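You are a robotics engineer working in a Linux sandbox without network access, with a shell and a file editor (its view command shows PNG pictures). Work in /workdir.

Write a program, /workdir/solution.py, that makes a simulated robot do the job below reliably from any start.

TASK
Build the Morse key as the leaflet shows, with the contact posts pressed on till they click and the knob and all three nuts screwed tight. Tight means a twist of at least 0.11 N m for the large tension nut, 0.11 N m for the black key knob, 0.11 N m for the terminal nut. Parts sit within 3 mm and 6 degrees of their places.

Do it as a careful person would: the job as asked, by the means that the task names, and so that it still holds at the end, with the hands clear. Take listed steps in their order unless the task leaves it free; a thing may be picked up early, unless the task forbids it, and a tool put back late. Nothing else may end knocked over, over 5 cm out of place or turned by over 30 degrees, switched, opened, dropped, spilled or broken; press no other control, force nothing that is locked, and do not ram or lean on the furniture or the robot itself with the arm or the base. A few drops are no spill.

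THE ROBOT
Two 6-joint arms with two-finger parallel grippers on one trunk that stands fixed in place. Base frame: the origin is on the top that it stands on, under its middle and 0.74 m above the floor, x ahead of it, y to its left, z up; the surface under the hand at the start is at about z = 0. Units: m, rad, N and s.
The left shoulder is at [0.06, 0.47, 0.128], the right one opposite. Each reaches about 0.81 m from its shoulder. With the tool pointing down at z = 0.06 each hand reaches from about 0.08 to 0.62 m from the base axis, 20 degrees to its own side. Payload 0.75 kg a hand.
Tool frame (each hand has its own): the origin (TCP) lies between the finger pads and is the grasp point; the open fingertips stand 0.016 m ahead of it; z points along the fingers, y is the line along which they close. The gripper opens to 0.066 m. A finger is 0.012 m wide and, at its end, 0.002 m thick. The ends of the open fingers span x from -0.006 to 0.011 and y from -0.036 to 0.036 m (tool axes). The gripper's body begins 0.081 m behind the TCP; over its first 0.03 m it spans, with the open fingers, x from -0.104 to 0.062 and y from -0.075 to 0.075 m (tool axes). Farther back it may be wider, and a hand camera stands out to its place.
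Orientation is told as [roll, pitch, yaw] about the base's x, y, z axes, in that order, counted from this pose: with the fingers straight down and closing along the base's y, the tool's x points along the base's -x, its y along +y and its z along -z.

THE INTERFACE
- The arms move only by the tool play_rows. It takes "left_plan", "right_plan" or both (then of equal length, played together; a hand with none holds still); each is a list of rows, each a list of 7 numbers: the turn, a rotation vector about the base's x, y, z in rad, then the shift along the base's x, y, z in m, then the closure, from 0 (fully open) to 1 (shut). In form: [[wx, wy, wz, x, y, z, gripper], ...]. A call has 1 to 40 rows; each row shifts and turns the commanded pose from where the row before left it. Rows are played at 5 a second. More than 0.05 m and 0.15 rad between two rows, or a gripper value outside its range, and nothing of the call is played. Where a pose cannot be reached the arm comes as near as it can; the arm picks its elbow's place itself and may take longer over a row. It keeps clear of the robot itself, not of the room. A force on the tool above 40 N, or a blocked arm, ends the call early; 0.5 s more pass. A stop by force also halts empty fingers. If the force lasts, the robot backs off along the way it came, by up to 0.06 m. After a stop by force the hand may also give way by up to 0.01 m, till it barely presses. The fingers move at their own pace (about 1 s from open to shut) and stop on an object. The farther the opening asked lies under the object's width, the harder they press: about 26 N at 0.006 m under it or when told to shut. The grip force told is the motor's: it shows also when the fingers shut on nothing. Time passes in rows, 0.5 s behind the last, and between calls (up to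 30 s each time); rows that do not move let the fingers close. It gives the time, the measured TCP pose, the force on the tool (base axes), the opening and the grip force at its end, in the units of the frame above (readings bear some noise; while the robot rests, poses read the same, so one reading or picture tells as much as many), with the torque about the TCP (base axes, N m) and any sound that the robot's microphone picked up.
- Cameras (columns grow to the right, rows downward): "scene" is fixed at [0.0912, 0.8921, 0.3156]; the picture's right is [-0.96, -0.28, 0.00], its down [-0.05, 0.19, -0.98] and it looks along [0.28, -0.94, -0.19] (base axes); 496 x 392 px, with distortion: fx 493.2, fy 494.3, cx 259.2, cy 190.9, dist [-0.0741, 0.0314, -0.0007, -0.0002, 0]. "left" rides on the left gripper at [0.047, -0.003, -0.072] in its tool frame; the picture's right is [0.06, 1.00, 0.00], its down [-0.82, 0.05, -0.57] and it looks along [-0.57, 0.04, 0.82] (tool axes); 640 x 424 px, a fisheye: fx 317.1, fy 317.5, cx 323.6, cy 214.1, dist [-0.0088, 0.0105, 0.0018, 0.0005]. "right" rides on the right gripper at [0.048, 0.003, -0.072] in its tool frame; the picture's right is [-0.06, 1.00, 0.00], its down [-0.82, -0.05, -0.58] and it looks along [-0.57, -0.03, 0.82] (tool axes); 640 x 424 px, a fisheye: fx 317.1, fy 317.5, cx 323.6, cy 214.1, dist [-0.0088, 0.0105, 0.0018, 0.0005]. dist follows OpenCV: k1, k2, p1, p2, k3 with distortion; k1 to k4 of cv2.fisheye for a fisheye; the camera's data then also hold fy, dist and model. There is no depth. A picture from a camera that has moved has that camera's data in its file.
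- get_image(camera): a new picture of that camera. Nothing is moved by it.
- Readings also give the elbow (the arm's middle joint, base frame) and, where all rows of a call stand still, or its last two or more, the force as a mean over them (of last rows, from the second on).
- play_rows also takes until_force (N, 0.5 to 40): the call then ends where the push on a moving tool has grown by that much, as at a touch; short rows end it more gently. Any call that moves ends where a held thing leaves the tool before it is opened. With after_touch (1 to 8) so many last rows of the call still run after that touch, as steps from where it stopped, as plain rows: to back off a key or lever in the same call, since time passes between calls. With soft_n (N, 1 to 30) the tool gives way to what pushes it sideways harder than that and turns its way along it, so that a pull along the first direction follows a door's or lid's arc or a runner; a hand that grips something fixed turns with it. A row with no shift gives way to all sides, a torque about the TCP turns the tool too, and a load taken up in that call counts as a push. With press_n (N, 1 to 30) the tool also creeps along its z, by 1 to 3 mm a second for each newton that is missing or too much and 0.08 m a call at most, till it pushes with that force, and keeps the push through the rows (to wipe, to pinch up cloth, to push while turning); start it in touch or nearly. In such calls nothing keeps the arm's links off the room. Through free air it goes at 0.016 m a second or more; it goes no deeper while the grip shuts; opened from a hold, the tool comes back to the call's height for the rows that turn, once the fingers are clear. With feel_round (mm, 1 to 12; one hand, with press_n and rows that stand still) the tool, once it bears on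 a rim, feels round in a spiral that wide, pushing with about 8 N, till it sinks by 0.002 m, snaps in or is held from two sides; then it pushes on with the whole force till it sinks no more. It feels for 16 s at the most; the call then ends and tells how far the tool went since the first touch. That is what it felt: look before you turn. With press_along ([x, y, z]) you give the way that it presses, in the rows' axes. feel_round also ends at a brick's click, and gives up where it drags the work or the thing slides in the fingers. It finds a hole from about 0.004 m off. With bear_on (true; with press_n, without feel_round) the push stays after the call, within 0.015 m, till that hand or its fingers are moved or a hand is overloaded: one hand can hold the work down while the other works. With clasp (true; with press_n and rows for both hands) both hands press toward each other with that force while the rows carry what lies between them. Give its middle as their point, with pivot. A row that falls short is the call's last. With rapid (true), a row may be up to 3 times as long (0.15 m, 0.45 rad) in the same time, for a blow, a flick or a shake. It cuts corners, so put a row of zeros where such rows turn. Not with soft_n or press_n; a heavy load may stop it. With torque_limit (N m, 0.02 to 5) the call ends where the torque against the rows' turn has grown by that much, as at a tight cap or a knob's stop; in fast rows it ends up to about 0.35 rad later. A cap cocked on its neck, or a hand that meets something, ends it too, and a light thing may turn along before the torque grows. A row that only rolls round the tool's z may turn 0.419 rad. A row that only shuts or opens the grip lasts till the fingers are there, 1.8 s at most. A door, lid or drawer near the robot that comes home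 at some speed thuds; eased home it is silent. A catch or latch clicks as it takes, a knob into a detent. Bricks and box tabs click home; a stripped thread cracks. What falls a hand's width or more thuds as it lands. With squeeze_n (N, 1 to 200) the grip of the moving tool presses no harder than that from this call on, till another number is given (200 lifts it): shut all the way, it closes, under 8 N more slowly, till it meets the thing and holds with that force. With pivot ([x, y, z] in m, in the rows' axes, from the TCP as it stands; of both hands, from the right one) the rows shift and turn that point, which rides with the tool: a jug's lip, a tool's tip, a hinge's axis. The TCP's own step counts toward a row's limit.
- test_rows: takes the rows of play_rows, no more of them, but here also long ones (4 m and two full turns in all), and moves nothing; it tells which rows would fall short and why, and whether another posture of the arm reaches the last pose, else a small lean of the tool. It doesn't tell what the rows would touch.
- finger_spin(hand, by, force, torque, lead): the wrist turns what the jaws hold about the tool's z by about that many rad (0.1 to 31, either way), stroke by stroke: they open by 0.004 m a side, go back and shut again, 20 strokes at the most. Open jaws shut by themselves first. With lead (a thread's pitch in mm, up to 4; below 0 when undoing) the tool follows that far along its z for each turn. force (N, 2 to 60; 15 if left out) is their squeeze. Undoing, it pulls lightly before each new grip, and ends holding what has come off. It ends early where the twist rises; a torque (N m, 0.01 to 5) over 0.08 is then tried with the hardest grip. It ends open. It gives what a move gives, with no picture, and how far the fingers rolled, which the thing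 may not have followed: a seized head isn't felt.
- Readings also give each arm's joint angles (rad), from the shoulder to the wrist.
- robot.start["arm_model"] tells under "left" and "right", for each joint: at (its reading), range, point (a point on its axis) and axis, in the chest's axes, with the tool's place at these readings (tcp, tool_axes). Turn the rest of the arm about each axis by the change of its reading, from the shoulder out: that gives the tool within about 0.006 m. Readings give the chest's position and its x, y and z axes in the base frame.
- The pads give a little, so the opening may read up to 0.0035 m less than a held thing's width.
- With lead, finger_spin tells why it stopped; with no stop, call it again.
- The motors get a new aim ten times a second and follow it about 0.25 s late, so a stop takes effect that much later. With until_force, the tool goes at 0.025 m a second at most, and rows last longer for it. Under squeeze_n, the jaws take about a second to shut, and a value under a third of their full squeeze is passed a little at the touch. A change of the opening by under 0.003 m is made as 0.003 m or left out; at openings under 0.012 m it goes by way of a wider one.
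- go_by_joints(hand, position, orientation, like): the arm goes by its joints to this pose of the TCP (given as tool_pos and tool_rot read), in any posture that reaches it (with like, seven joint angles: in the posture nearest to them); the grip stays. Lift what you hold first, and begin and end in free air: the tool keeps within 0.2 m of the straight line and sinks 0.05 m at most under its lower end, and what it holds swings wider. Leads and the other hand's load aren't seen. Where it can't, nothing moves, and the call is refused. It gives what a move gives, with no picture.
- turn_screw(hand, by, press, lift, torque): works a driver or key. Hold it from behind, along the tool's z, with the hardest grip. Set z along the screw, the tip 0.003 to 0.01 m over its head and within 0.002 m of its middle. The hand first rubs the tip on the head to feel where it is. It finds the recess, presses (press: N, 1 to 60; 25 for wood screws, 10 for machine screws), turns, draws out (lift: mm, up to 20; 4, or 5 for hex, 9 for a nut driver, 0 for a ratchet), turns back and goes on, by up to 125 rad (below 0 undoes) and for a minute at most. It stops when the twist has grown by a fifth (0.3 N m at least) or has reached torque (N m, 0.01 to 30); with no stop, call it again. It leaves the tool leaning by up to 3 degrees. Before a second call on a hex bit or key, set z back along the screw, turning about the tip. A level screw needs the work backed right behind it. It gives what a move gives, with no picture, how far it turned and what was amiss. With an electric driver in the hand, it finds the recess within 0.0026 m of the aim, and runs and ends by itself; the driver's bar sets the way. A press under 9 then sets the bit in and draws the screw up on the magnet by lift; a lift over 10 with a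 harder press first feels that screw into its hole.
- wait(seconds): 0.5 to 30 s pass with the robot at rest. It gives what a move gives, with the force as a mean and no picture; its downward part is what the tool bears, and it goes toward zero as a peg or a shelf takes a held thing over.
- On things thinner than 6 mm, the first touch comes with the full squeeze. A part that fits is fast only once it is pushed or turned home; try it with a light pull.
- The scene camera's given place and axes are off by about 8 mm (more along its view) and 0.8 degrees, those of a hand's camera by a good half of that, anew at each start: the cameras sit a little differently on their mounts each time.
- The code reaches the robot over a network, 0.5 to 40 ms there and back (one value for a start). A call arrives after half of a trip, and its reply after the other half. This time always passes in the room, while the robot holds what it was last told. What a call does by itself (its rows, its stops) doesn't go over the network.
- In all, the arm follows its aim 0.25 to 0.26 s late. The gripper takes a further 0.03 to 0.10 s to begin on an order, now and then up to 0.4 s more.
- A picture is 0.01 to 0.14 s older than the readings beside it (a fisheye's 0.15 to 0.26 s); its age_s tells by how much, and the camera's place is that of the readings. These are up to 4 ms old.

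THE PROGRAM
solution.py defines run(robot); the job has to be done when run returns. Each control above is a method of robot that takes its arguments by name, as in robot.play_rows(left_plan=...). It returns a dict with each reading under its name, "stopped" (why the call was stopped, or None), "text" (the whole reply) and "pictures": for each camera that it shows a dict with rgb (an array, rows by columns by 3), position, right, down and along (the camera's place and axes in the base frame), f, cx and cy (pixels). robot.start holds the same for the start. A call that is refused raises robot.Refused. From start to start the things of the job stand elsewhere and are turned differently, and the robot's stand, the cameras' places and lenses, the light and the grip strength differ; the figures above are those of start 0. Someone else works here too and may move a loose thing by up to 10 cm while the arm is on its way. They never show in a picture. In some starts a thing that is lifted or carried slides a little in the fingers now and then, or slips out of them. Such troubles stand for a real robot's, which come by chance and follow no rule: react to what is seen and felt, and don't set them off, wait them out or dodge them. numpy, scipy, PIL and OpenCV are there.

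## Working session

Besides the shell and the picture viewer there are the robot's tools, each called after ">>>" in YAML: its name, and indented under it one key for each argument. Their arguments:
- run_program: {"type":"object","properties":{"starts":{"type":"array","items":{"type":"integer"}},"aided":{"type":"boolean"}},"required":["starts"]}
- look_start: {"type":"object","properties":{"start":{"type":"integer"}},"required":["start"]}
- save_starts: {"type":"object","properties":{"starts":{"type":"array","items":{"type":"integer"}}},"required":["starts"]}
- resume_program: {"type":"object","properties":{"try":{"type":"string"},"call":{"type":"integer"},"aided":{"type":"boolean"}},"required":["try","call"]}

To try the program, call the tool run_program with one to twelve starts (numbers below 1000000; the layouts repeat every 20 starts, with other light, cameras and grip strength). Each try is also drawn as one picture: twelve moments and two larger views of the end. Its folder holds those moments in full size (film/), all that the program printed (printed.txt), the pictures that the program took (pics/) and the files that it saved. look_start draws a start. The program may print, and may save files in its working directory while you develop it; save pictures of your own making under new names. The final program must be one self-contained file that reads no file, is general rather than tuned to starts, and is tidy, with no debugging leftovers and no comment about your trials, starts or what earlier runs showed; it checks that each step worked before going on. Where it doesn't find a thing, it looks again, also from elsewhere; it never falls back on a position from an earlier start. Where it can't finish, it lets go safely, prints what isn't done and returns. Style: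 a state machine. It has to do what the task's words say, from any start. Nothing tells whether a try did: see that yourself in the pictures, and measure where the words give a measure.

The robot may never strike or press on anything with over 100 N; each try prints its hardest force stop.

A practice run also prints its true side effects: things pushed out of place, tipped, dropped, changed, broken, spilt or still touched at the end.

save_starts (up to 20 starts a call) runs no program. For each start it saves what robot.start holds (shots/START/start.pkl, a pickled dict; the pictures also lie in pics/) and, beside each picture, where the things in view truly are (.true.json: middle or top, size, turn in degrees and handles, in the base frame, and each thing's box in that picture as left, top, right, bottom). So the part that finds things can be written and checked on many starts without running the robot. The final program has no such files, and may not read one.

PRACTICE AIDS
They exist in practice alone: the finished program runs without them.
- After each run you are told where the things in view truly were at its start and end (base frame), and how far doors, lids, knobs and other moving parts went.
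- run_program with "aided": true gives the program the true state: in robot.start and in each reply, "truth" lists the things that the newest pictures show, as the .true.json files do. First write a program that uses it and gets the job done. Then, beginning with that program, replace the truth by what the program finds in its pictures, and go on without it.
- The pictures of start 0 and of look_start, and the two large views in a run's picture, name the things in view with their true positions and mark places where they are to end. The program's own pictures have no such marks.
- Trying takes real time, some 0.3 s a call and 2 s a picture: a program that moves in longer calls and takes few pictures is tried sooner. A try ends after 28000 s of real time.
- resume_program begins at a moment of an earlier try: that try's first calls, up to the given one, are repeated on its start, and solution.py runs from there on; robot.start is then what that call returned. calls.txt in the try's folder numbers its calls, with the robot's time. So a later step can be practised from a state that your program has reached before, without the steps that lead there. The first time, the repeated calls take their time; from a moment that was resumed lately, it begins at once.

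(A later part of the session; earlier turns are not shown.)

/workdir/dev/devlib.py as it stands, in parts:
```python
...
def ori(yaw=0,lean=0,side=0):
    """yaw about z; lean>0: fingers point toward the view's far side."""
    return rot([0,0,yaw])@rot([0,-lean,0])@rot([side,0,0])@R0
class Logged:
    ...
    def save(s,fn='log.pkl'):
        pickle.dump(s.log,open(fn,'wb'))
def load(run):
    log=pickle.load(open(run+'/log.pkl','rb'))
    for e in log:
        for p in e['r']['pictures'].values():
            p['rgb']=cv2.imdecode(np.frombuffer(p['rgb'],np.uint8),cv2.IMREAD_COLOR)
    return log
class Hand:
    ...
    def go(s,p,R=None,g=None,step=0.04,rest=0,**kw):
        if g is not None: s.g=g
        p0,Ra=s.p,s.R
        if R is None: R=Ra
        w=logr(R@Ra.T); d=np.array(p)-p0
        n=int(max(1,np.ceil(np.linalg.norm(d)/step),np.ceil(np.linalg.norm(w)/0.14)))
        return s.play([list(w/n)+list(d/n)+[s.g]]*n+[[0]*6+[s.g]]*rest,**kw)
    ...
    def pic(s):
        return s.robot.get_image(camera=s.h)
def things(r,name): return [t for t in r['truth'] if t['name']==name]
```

>>> run_program:
  starts: [1,12,16,8]
  aided: true

```text
start 1: the program ran to its end; ended at 67 s after 85 calls; force stops 0; side effects: none; picture: runs/004_start1/film.png
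truly, at the start (base frame, m): brass bearing cradle middle [0.438, 0.136, 0.027], turned 74.0 degrees; coil spring middle [0.297, -0.236, 0.02], turned 11.0 degrees; brass key lever middle [0.388, -0.361, 0.022], turned -32.0 degrees; white bush middle [0.165, -0.109, 0.007], turned 104.0 degrees; brown finger plate middle [0.38, -0.31, 0.02], turned -90.0 degrees; green collar middle [0.398, 0.213, 0.015], turned -169.0 degrees; red collar middle [0.199, -0.28, 0.015], turned -31.0 degrees; contact post middle [0.433, -0.002, 0.017], turned -95.0 degrees; contact post middle [0.472, 0.018, 0.007], turned -135.0 degrees; large tension nut middle [0.292, -0.185, 0.017], turned 28.0 degrees; black key knob middle [0.29, -0.31, 0.024], turned -90.0 degrees; terminal nut middle [0.193, -0.031, 0.017], turned -147.0 degrees; terminal nut middle [0.217, 0.188, 0.017], turned 117.0 degrees; morse key base middle [0.32, -0.07, 0.043], turned -90.0 degrees; beige job board middle [0.32, -0.07, 0.012], turned -90.0 degrees; morse key leaflet middle [0.589, -0.074, 0.133], turned -90.0 degrees
truly, at the end (base frame, m): brass bearing cradle middle [0.438, 0.136, 0.027], turned 74.0 degrees; coil spring middle [0.297, -0.236, 0.02], turned 11.0 degrees; brass key lever middle [0.388, -0.361, 0.022], turned -32.0 degrees; white bush middle [0.165, -0.109, 0.007], turned 104.0 degrees; brown finger plate middle [0.38, -0.31, 0.02], turned -90.0 degrees; green collar middle [0.398, 0.213, 0.015], turned -169.0 degrees; red collar middle [0.199, -0.28, 0.015], turned -31.0 degrees; contact post middle [0.433, -0.002, 0.017], turned -95.0 degrees; contact post middle [0.472, 0.018, 0.007], turned -135.0 degrees; large tension nut middle [0.292, -0.185, 0.017], turned 28.0 degrees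; black key knob middle [0.29, -0.31, 0.024], turned -90.0 degrees; terminal nut middle [0.193, -0.031, 0.017], turned -147.0 degrees; terminal nut middle [0.217, 0.188, 0.017], turned 117.0 degrees; morse key base middle [0.32, -0.07, 0.043], turned -90.0 degrees; beige job board middle [0.32, -0.07, 0.012], turned -90.0 degrees; duster middle [0.302, 0.401, 0.018], its own corners [[0.232, 0.376, 0.001], [0.18, 0.428, 0.007], [0.45, 0.406, 0.001], [0.328, 0.286, 0.001]], 28% lying open
/workdir/runs/004_start1 1798184169.0970163
real 1798184169.0970163 88.349449634552

start 12: the program ran to its end; ended at 69 s after 85 calls; force stops 0; side effects: none; picture: runs/004_start12/film.png
truly, at the start (base frame, m): brass bearing cradle middle [0.494, 0.026, 0.027], turned -177.0 degrees; coil spring middle [0.335, 0.413, 0.006], turned -6.0 degrees; brass key lever middle [0.362, -0.095, 0.03], turned -90.0 degrees; white bush middle [0.321, 0.286, 0.014], turned 126.0 degrees; brown finger plate middle [0.43, -0.16, 0.02], turned -90.0 degrees; green collar middle [0.422, 0.392, 0.007], turned 139.0 degrees; red collar middle [0.271, -0.064, 0.015], turned -4.0 degrees; contact post middle [0.407, 0.192, 0.017], turned 0.0 degrees; contact post middle [0.446, 0.155, 0.017], turned -43.0 degrees; large tension nut middle [0.502, -0.166, 0.017], turned -90.0 degrees; black key knob middle [0.534, -0.237, 0.014], turned 7.0 degrees; terminal nut middle [0.286, 0.276, 0.017], turned -160.0 degrees; terminal nut middle [0.232, 0.269, 0.017], turned 165.0 degrees; morse key base middle [0.37, 0.08, 0.043], turned -90.0 degrees; beige job board middle [0.37, 0.08, 0.012], turned -90.0 degrees; morse key leaflet middle [0.635, 0.08, 0.133], turned -90.0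 degrees
truly, at the end (base frame, m): coil spring middle [0.335, 0.413, 0.006], turned -6.0 degrees; brass key lever middle [0.362, -0.095, 0.03], turned -90.0 degrees; white bush middle [0.321, 0.286, 0.014], turned 126.0 degrees; brown finger plate middle [0.43, -0.16, 0.02], turned -90.0 degrees; green collar middle [0.422, 0.392, 0.007], turned 139.0 degrees; red collar middle [0.271, -0.064, 0.015], turned -4.0 degrees; contact post middle [0.407, 0.192, 0.017], turned 0.0 degrees; contact post middle [0.446, 0.155, 0.017], turned -43.0 degrees; large tension nut middle [0.502, -0.166, 0.017], turned -90.0 degrees; black key knob middle [0.534, -0.237, 0.014], turned 7.0 degrees; terminal nut middle [0.286, 0.276, 0.017], turned -160.0 degrees; terminal nut middle [0.232, 0.269, 0.017], turned 165.0 degrees; morse key base middle [0.37, 0.08, 0.043], turned -90.0 degrees; beige job board middle [0.37, 0.08, 0.012], turned -90.0 degrees; morse key leaflet middle [0.635, 0.08, 0.133], turned -90.0 degrees; duster middle [0.352, 0.551, 0.018], its own corners [[0.282, 0.526, 0.001], [0.23, 0.578, 0.007], [0.5, 0.557, 0.001], [0.378, 0.436, 0.001]], 28% lying open
/workdir/runs/004_start12 1798184169.0959885
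real 1798184169.0959885 91.83353781700134

start 16: the program ran to its end; ended at 66 s after 85 calls; force stops 0; side effects: none; picture: runs/004_start16/film.png
truly, at the start (base frame, m): brass bearing cradle middle [0.452, -0.155, 0.027], turned -88.0 degrees; coil spring middle [0.31, -0.219, 0.02], turned 166.0 degrees; brass key lever middle [0.271, -0.35, 0.022], turned 161.0 degrees; white bush middle [0.407, 0.211, 0.014], turned -114.0 degrees; brown finger plate middle [0.38, -0.31, 0.02], turned -90.0 degrees; green collar middle [0.223, 0.07, 0.015], turned 34.0 degrees; red collar middle [0.158, -0.264, 0.005], turned -177.0 degrees; contact post middle [0.443, -0.09, 0.017], turned 115.0 degrees; contact post middle [0.444, -0.252, 0.017], turned -178.0 degrees; large tension nut middle [0.317, 0.036, 0.017], turned 34.0 degrees; black key knob middle [0.447, -0.299, 0.024], turned 65.0 degrees; terminal nut middle [0.254, 0.189, 0.017], turned -26.0 degrees; terminal nut middle [0.259, 0.074, 0.017], turned -134.0 degrees; morse key base middle [0.32, -0.07, 0.043], turned -90.0 degrees; beige job board middle [0.32, -0.07, 0.012], turned -90.0 degrees; morse key leaflet middle [0.592, -0.168, 0.133], turned -89.0 degrees
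truly, at the end (base frame, m): brass bearing cradle middle [0.452, -0.155, 0.027], turned -88.0 degrees; coil spring middle [0.31, -0.219, 0.02], turned 166.0 degrees; brass key lever middle [0.271, -0.35, 0.022], turned 161.0 degrees; white bush middle [0.407, 0.211, 0.014], turned -114.0 degrees; brown finger plate middle [0.38, -0.31, 0.02], turned -90.0 degrees; green collar middle [0.223, 0.07, 0.015], turned 34.0 degrees; red collar middle [0.158, -0.264, 0.005], turned -177.0 degrees; contact post middle [0.443, -0.09, 0.017], turned 115.0 degrees; contact post middle [0.444, -0.252, 0.017], turned -178.0 degrees; large tension nut middle [0.317, 0.036, 0.017], turned 34.0 degrees; black key knob middle [0.447, -0.299, 0.024], turned 65.0 degrees; terminal nut middle [0.254, 0.189, 0.017], turned -26.0 degrees; terminal nut middle [0.259, 0.074, 0.017], turned -134.0 degrees; morse key base middle [0.32, -0.07, 0.043], turned -90.0 degrees; beige job board middle [0.32, -0.07, 0.012], turned -90.0 degrees; duster middle [0.302, 0.401, 0.018], its own corners [[0.232, 0.376, 0.001], [0.18, 0.428, 0.007], [0.45, 0.407, 0.001], [0.328, 0.286, 0.001]], 28% lying open
/workdir/runs/004_start16 1798184169.1053088
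real 1798184169.1053088 90.10959315299988

start 8: the program ran to its end; ended at 69 s after 85 calls; force stops 0; side effects: none; picture: runs/004_start8/film.png
truly, at the start (base frame, m): brass bearing cradle middle [0.421, 0.159, 0.027], turned -20.0 degrees; coil spring middle [0.195, 0.275, 0.02], turned 150.0 degrees; brass key lever middle [0.312, -0.145, 0.03], turned -90.0 degrees; white bush middle [0.272, 0.258, 0.014], turned -26.0 degrees; brown finger plate middle [0.38, -0.21, 0.02], turned -90.0 degrees; green collar middle [0.392, 0.34, 0.005], turned 176.0 degrees; red collar middle [0.226, -0.212, 0.015], turned -76.0 degrees; contact post middle [0.478, 0.106, 0.007], turned 3.0 degrees; contact post middle [0.415, -0.142, 0.017], turned -42.0 degrees; large tension nut middle [0.165, 0.084, 0.01], turned -81.0 degrees; black key knob middle [0.286, -0.241, 0.024], turned 75.0 degrees; terminal nut middle [0.323, 0.142, 0.017], turned -30.0 degrees; terminal nut middle [0.276, -0.097, 0.017], turned 144.0 degrees; morse key base middle [0.32, 0.03, 0.043], turned -90.0 degrees; beige job board middle [0.32, 0.03, 0.012], turned -90.0 degrees; morse key leaflet middle [0.587, -0.006, 0.133], turned -89.0 degrees
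truly, at the end (base frame, m): brass bearing cradle middle [0.421, 0.159, 0.027], turned -20.0 degrees; coil spring middle [0.195, 0.275, 0.02], turned 150.0 degrees; brass key lever middle [0.312, -0.145, 0.03], turned -90.0 degrees; white bush middle [0.272, 0.258, 0.014], turned -26.0 degrees; brown finger plate middle [0.38, -0.21, 0.02], turned -90.0 degrees; green collar middle [0.392, 0.34, 0.005], turned 176.0 degrees; red collar middle [0.226, -0.212, 0.015], turned -76.0 degrees; contact post middle [0.478, 0.106, 0.007], turned 3.0 degrees; contact post middle [0.415, -0.142, 0.017], turned -42.0 degrees; large tension nut middle [0.165, 0.084, 0.01], turned -81.0 degrees; black key knob middle [0.286, -0.241, 0.024], turned 75.0 degrees; terminal nut middle [0.323, 0.142, 0.017], turned -30.0 degrees; terminal nut middle [0.276, -0.097, 0.017], turned 144.0 degrees; morse key base middle [0.32, 0.03, 0.043], turned -90.0 degrees; beige job board middle [0.32, 0.03, 0.012], turned -90.0 degrees; morse key leaflet middle [0.587, -0.006, 0.133], turned -89.0 degrees
/workdir/runs/004_start8 1798184169.3557558
real 1798184169.3557558 92.52128529548645
```

```bash
cd /workdir; cat > dev/view.py <<'EOF'
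import numpy as np, cv2
def mosaic(ims,cols,fn,scale=1.0,labels=None):
    ims=[cv2.resize(i,None,fx=scale,fy=scale,interpolation=cv2.INTER_CUBIC if scale>1 else cv2.INTER_AREA) if scale!=1 else i.copy() for i in ims]
    h=max(i.shape[0] for i in ims); w=max(i.shape[1] for i in ims)
    rows=-(-len(ims)//cols); W=np.zeros((rows*h,cols*w,3),np.uint8)
    for k,i in enumerate(ims):
        i=np.ascontiguousarray(i)
        cv2.putText(i,str(labels[k] if labels else k),(3,14),0,0.5,(255,255,0),1,cv2.LINE_AA)
        W[k//cols*h:k//cols*h+i.shape[0],k%cols*w:k%cols*w+i.shape[1]]=i
    cv2.imwrite(fn,W[...,::-1])
EOF
cat > tmp/a.py <<'EOF'
import sys; sys.path.insert(0,'/workdir/dev')
from devlib import *; from view import *
np.set_printoptions(precision=2,suppress=True,linewidth=200)
log=load('runs/004_start1')
ims=[e['r']['pictures']['right']['rgb'] for e in log if e['name']=='get_image']
mosaic(ims[:12],3,'tmp/m0.png')
mosaic(ims[14:],2,'tmp/m1.png',1.5)
p0=None
for e in log:
    if e['tag']=='steps':
        r=e['r']; p=np.array(r['right_tool_pos'])*1000
        if p0 is None: p0=p
        print(np.array(e['kw']['right_plan'][0][3:6])*1000,p-p0,np.array(r['right_tool_rot'])*1000,r['right_ft_force'],r['clock'],round(e['dt'],2))
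print([round(e['dt'],2) for e in log if e['name']=='get_image'])
print([e['r']['right_finger_gap'] for e in log if e['name']=='play_rows' and e['tag']=='fingers'])
for e in log:
    if 'reach' in e['r']['text']: print([l for l in e['r']['text'].split('\n') if 'reach' in l])
EOF
python3 tmp/a.py
```

```text
[-13.6   -0.75 -21.1 ] [0. 0. 0.] [-14.  10.  -2.] [7.5, 8.8, 2.1] 29.6 0.77
[0. 0. 0.] [-0.2 -0.2 -1.1] [-14.  10.  -2.] [6.3, 7.3, 2.2] 30.3 0.63
[0. 0. 0.] [-0.3 -0.2 -1.1] [-14.  10.  -2.] [5.6, 6.4, 1.3] 31.0 1.08
[0. 0. 0.] [-0.4 -0.2 -1.2] [-14.  10.  -2.] [5.6, 6.8, 1.7] 31.7 0.59
[1. 0. 0.] [-0.4 -0.2 -1.2] [-14.  10.  -2.] [3.1, 5.0, 0.8] 32.4 0.58
[1. 0. 0.] [-0.4 -0.2 -1.2] [-14.  10.  -2.] [0.2, 1.8, -1.1] 33.1 0.59
[1. 0. 0.] [-0.3 -0.2 -1.1] [-14.  10.  -2.] [-2.5, -1.5, -2.7] 33.9 0.6
[1. 0. 0.] [ 0.3 -0.5 -1. ] [-14.   9.  -2.] [-5.6, -7.1, -3.6] 34.6 0.69
[1. 0. 0.] [ 0.9 -0.9 -0.8] [-12.   9.  -2.] [-5.4, -7.9, -4.1] 35.3 0.6
[1. 0. 0.] [ 2.1 -0.7  0.1] [-11.   7.  -2.] [-7.6, -9.3, -2.6] 36.0 0.65
[-1.  0.  0.] [ 2.4 -0.5  0.5] [-9.  7. -2.] [2.3, 4.5, 0.9] 36.7 1.13
[-1.  0.  0.] [ 2.4 -0.5  0.5] [-9.  7. -2.] [4.1, 6.6, 2.6] 37.4 0.68
[-1.  0.  0.] [ 2.3 -0.6  0.4] [-11.   7.  -2.] [2.6, 4.1, 1.9] 38.1 0.61
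[-1.  0.  0.] [ 1.9 -1.2 -1.1] [-12.   9.  -2.] [7.0, 8.3, 2.7] 38.8 0.59
[-1.  0.  0.] [ 1.4 -1.  -1.1] [-12.   9.  -2.] [6.1, 8.8, 2.4] 39.5 0.59
[-1.  0.  0.] [ 0.  -1.  -1.7] [-14.  10.  -4.] [7.6, 10.2, 2.3] 40.3 0.63
[-1.  0.  0.] [-0.9 -0.8 -2.3] [-14.  10.  -4.] [7.9, 10.3, 2.7] 41.0 0.6
[-1.  0.  0.] [-2.5 -0.3 -3.1] [-18.  12.  -4.] [8.5, 10.1, 2.4] 41.7 0.61
[0. 1. 0.] [-2.7 -0.3 -3.1] [-18.  12.  -4.] [3.3, 2.9, -0.7] 42.4 1.13
[0. 1. 0.] [-3.4  0.  -2.9] [-16.  11.  -4.] [-1.6, -3.2, -3.4] 43.1 0.65
[0. 1. 0.] [-3.3  0.3 -2.6] [-16.  11.  -4.] [-3.7, -8.1, -4.0] 43.8 0.63
[0. 1. 0.] [-2.7  1.7 -0.9] [-10.   7.  -3.] [-4.0, -9.4, -4.1] 44.5 0.69
[0. 1. 0.] [-3.8  2.4 -0.2] [-10.   7.  -3.] [-5.0, -8.5, -4.4] 45.2 0.59
[0. 1. 0.] [-4.   3.7  1.2] [-8.  5. -3.] [-5.9, -9.8, -3.6] 46.0 0.56
[ 0. -1.  0.] [-3.6  4.4  2. ] [-7.  5. -2.] [2.1, 1.7, 2.6] 46.7 0.55
[ 0. -1.  0.] [-3.6  4.4  1.9] [-7.  5. -2.] [2.4, 5.1, 3.2] 47.4 0.6
[ 0. -1.  0.] [-3.9  3.7  0.7] [-8.  5. -2.] [4.3, 7.9, 3.0] 48.1 1.05
[ 0. -1.  0.] [-4.   3.6  0.6] [-9.  7. -2.] [4.8, 9.4, 3.1] 48.8 0.57
[ 0. -1.  0.] [-4.8  2.  -1.7] [-14.   9.  -2.] [5.7, 10.4, 2.5] 49.5 0.6
[ 0. -1.  0.] [-4.4  0.4 -3.7] [-16.  10.  -2.] [6.7, 11.2, 2.6] 50.2 0.66
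[ 0. -1.  0.] [-4.9 -0.2 -4.4] [-19.  12.  -2.] [7.5, 12.7, 1.1] 50.9 0.6
[ 0. -1.  0.] [-5.2 -0.9 -5.6] [-21.  14.  -2.] [7.7, 14.1, 1.4] 51.6 0.62
[0. 0. 1.] [-5.  -1.1 -5.6] [-21.  14.  -2.] [3.6, 7.3, -1.8] 52.4 0.6
[0. 0. 1.] [-4.9 -1.2 -5.5] [-21.  14.  -2.] [3.9, 7.9, -2.8] 53.1 0.66
[0. 0. 1.] [-5.3 -1.8 -5.3] [-23.  14.  -2.] [2.1, 5.1, -3.3] 53.8 1.14
[0. 0. 1.] [-5.4 -2.5 -4.8] [-26.  18.  -1.] [0.0, 1.6, -5.4] 54.5 0.65
[0. 0. 1.] [-5.7 -3.  -4.5] [-28.  17.  -2.] [-0.7, 0.7, -4.9] 55.2 0.63
[0. 0. 1.] [-5.7 -3.  -4.1] [-28.  17.  -2.] [0.2, 1.2, -6.6] 55.9 0.61
[ 0.  0. -1.] [-5.6 -2.9 -3.8] [-28.  17.  -2.] [-0.6, 0.0, -6.6] 56.6 0.63
[ 0.  0. -1.] [-5.4 -2.8 -3.6] [-26.  18.  -2.] [1.4, 3.2, -3.0] 57.3 0.59
[ 0.  0. -1.] [-5.2 -2.6 -3.4] [-25.  16.  -2.] [2.3, 4.7, -2.3] 58.0 0.51
[ 0.  0. -1.] [-4.8 -2.3 -3.4] [-21.  14.  -2.] [5.9, 10.8, 1.2] 58.8 0.55
[ 0.  0. -1.] [-4.  -1.7 -3.4] [-19.  13.  -2.] [7.4, 13.3, 2.2] 59.5 1.12
[ 0.  0. -1.] [-3.9 -1.6 -4.2] [-18.  10.  -2.] [6.5, 11.7, 2.4] 60.2 0.67
[ 0.  0. -1.] [-3.8 -1.4 -4.6] [-16.  10.  -2.] [7.2, 11.5, 2.2] 60.9 0.65
[ 0.  0. -1.] [-3.7 -1.4 -4.6] [-16.  10.  -2.] [6.1, 11.3, 1.6] 61.6 0.6
[2.15, 1.53, 1.42, 1.37, 2.08, 1.68, 2.5, 1.76, 1.48, 1.53, 1.31, 1.7, 1.38, 1.31, 1.51, 1.76, 1.42, 1.45]
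[0.0659, 0.0659, 0.033, 0.017, 0.0]
```

View /workdir/tmp/m0.png

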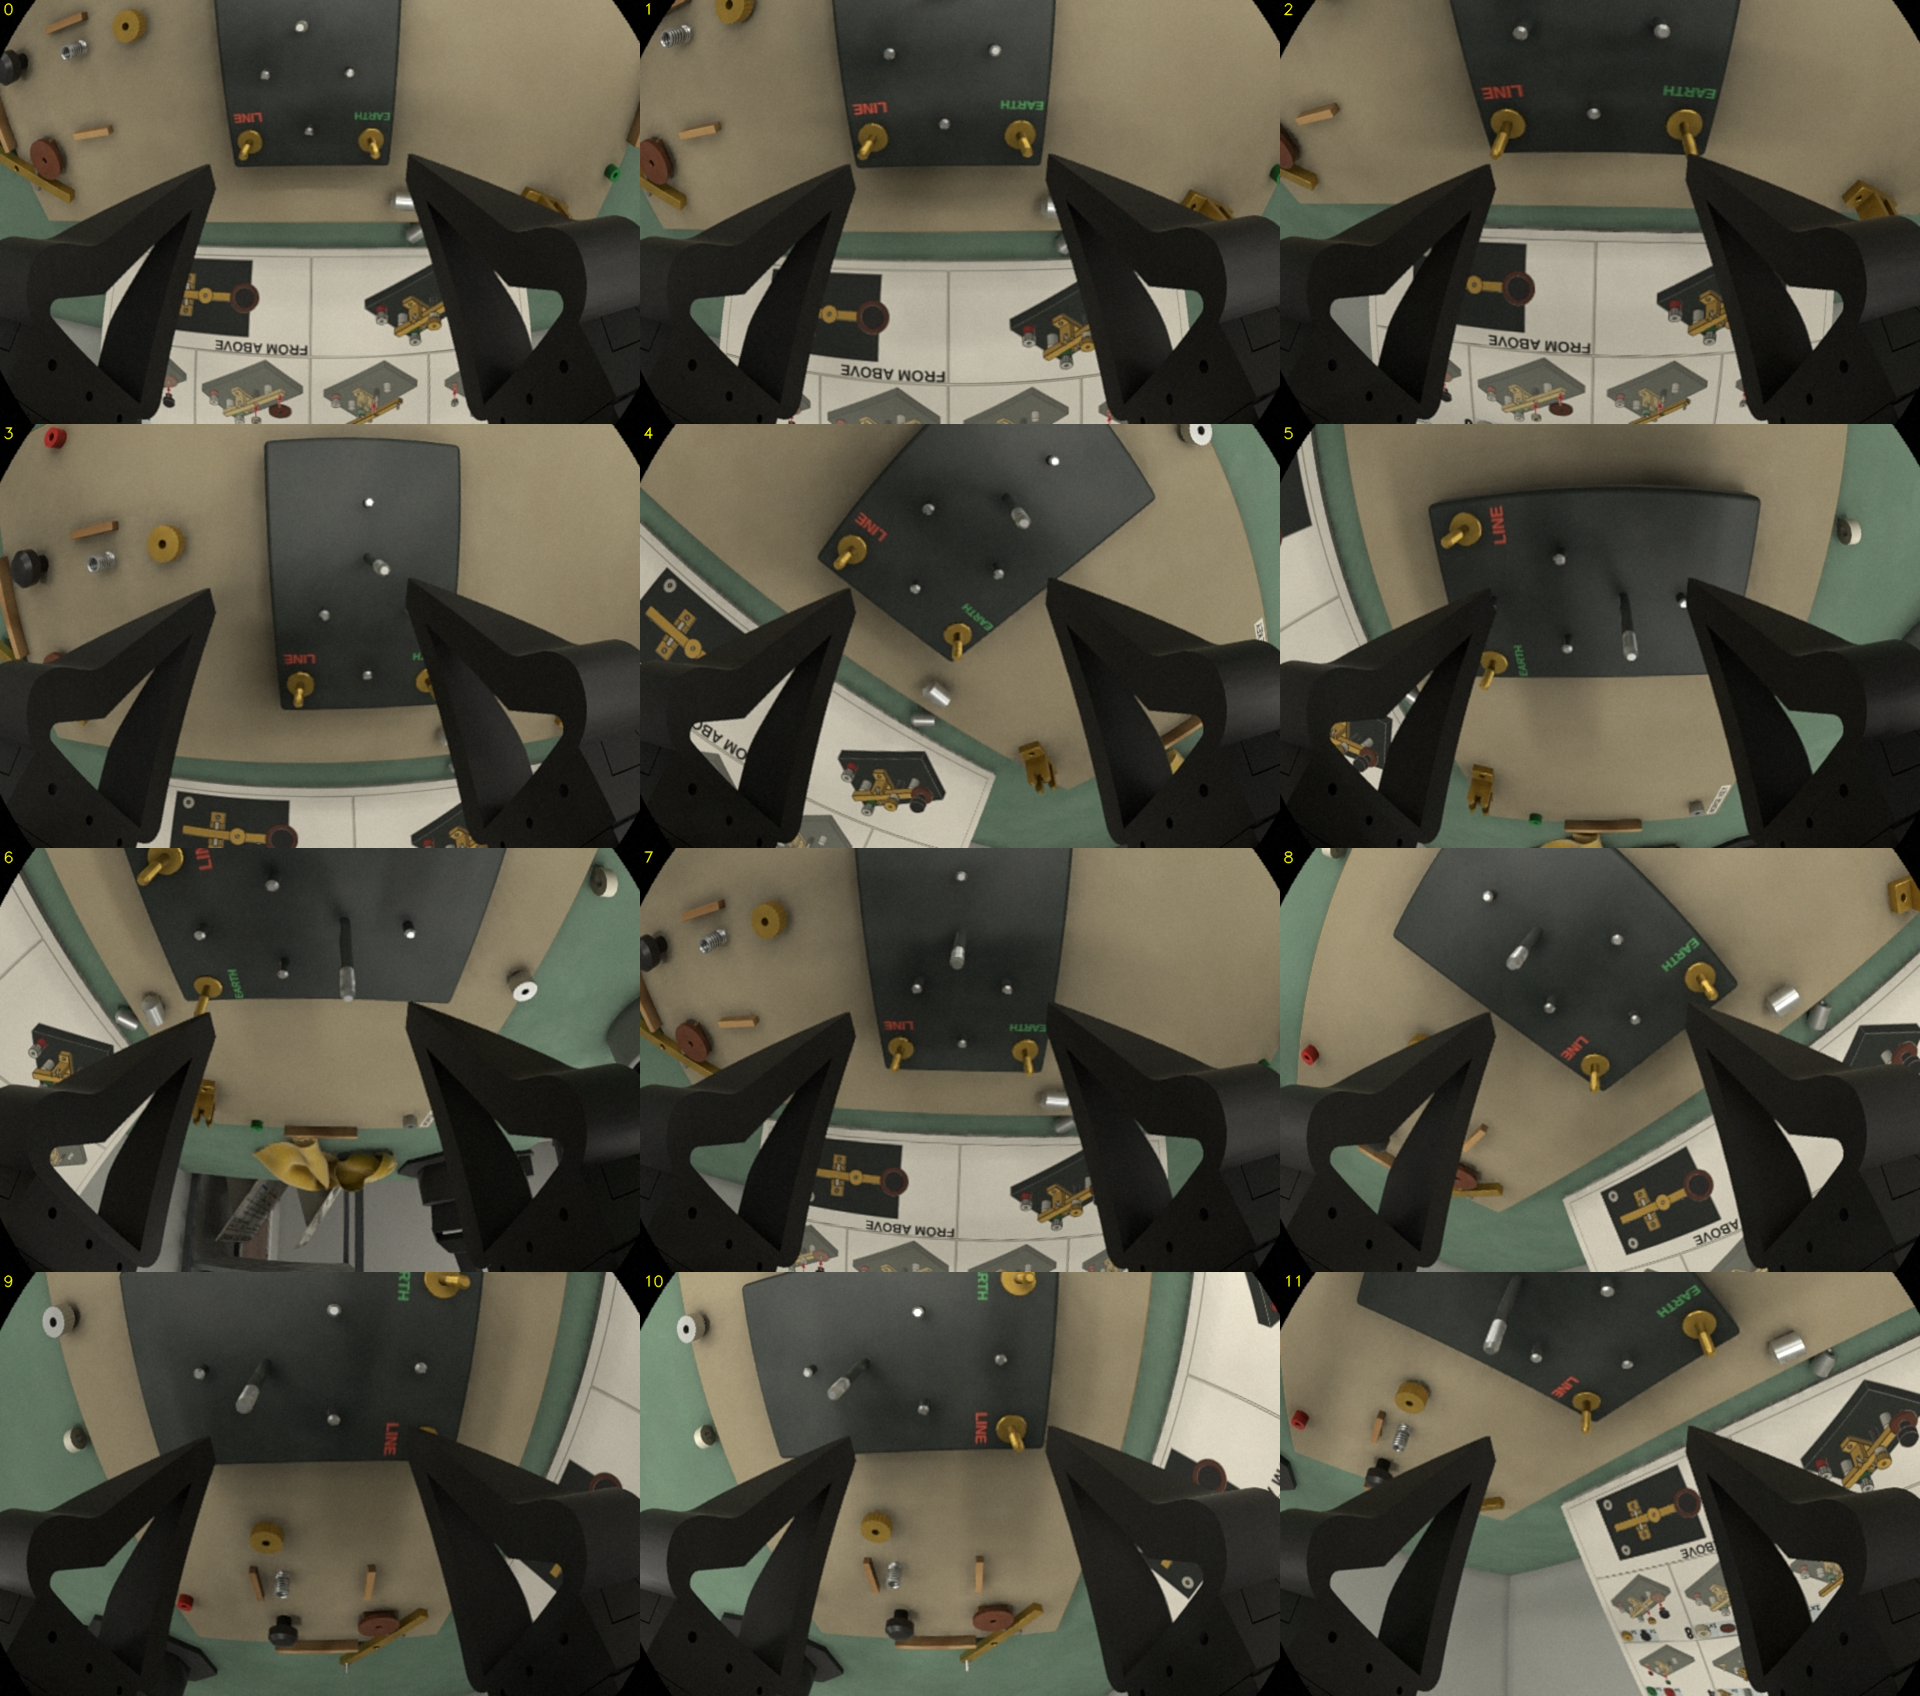

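View /workdir/tmp/m1.png

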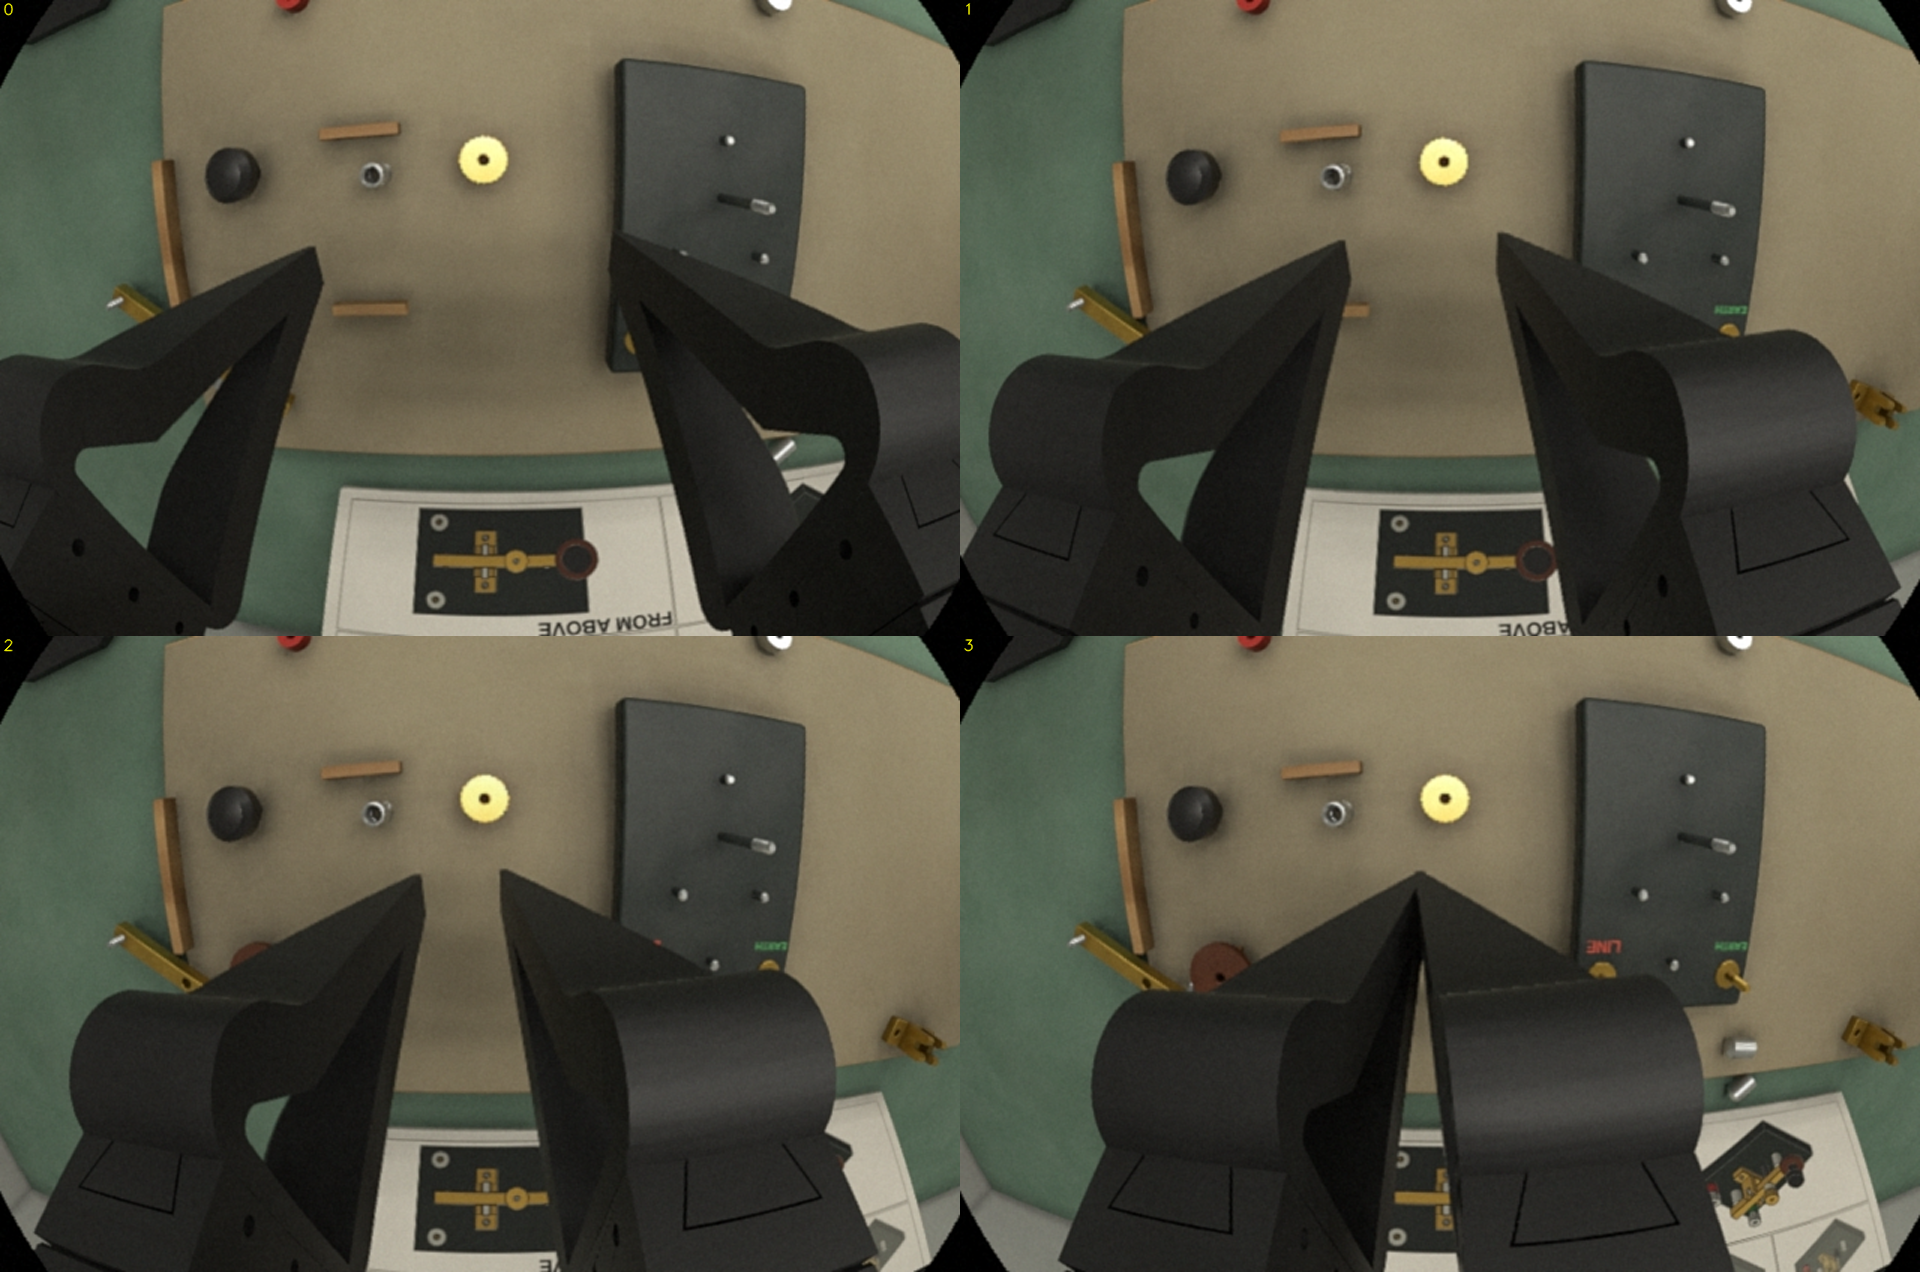

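```bash
cd /workdir; cat > solution.py <<'EOF'
import sys; sys.path.insert(0,'/workdir/dev')
from devlib import *
import os
def run(robot):
    t0=time.time()
    robot=Logged(robot)
    try: body(robot)
    finally: robot.save(); print('real',time.time()-t0)
def body(robot):
    T=[t for t in robot.start['truth'] if 'size' in t and t['name'] not in('beige job board','morse key leaflet')]
    b=np.array(things(robot.start,'morse key base')[0]['centre'])
    for h,sg in(('right',-1),('left',1)):
        H=Hand(robot,h); H.go([0.25,sg*0.35,0.22],ori())
        if h=='right': Rr=H
        else: L=H
    for H,sg in((Rr,-1),(L,1)):
        sh=np.array([0.06,sg*0.47])
        for t in T:
            c=np.array(t['centre'])
            if c[1]*sg<0: continue
            robot.tag=t['name']+str(t['centre'])
            a=np.arctan2(*(c[:2]-sh)[::-1])
            views=[(0,0.0),(0.9,0.35),(-0.9,0.35)] if c[0]>0.4 else [(0,0.0),(0.5*a,0.4),(a,0.55)]
            for yaw,lean in views:
                if t['name']=='morse key base':
                    lean+=0.1
                R=ori(yaw,lean)
                near=np.linalg.norm(c[:2]-b[:2])<0.12
                d=0.135 if t['name'] in('brass key lever','morse key base') or near else 0.115
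                cam=np.array([0.047,0,-0.072]); ray=np.array([-0.30,0,0.954])
                p=c-R@(cam+ray*d)
                p[2]=max(p[2],0.10 if t['name']=='morse key base' else 0.062)
                H.go([p[0],p[1],0.12],R); H.go(p,R,rest=1); H.pic(); H.go([H.p[0],H.p[1],0.12])
        H.go([0.25,sg*0.35,0.2],ori())
EOF
```

```text
(no output)
```

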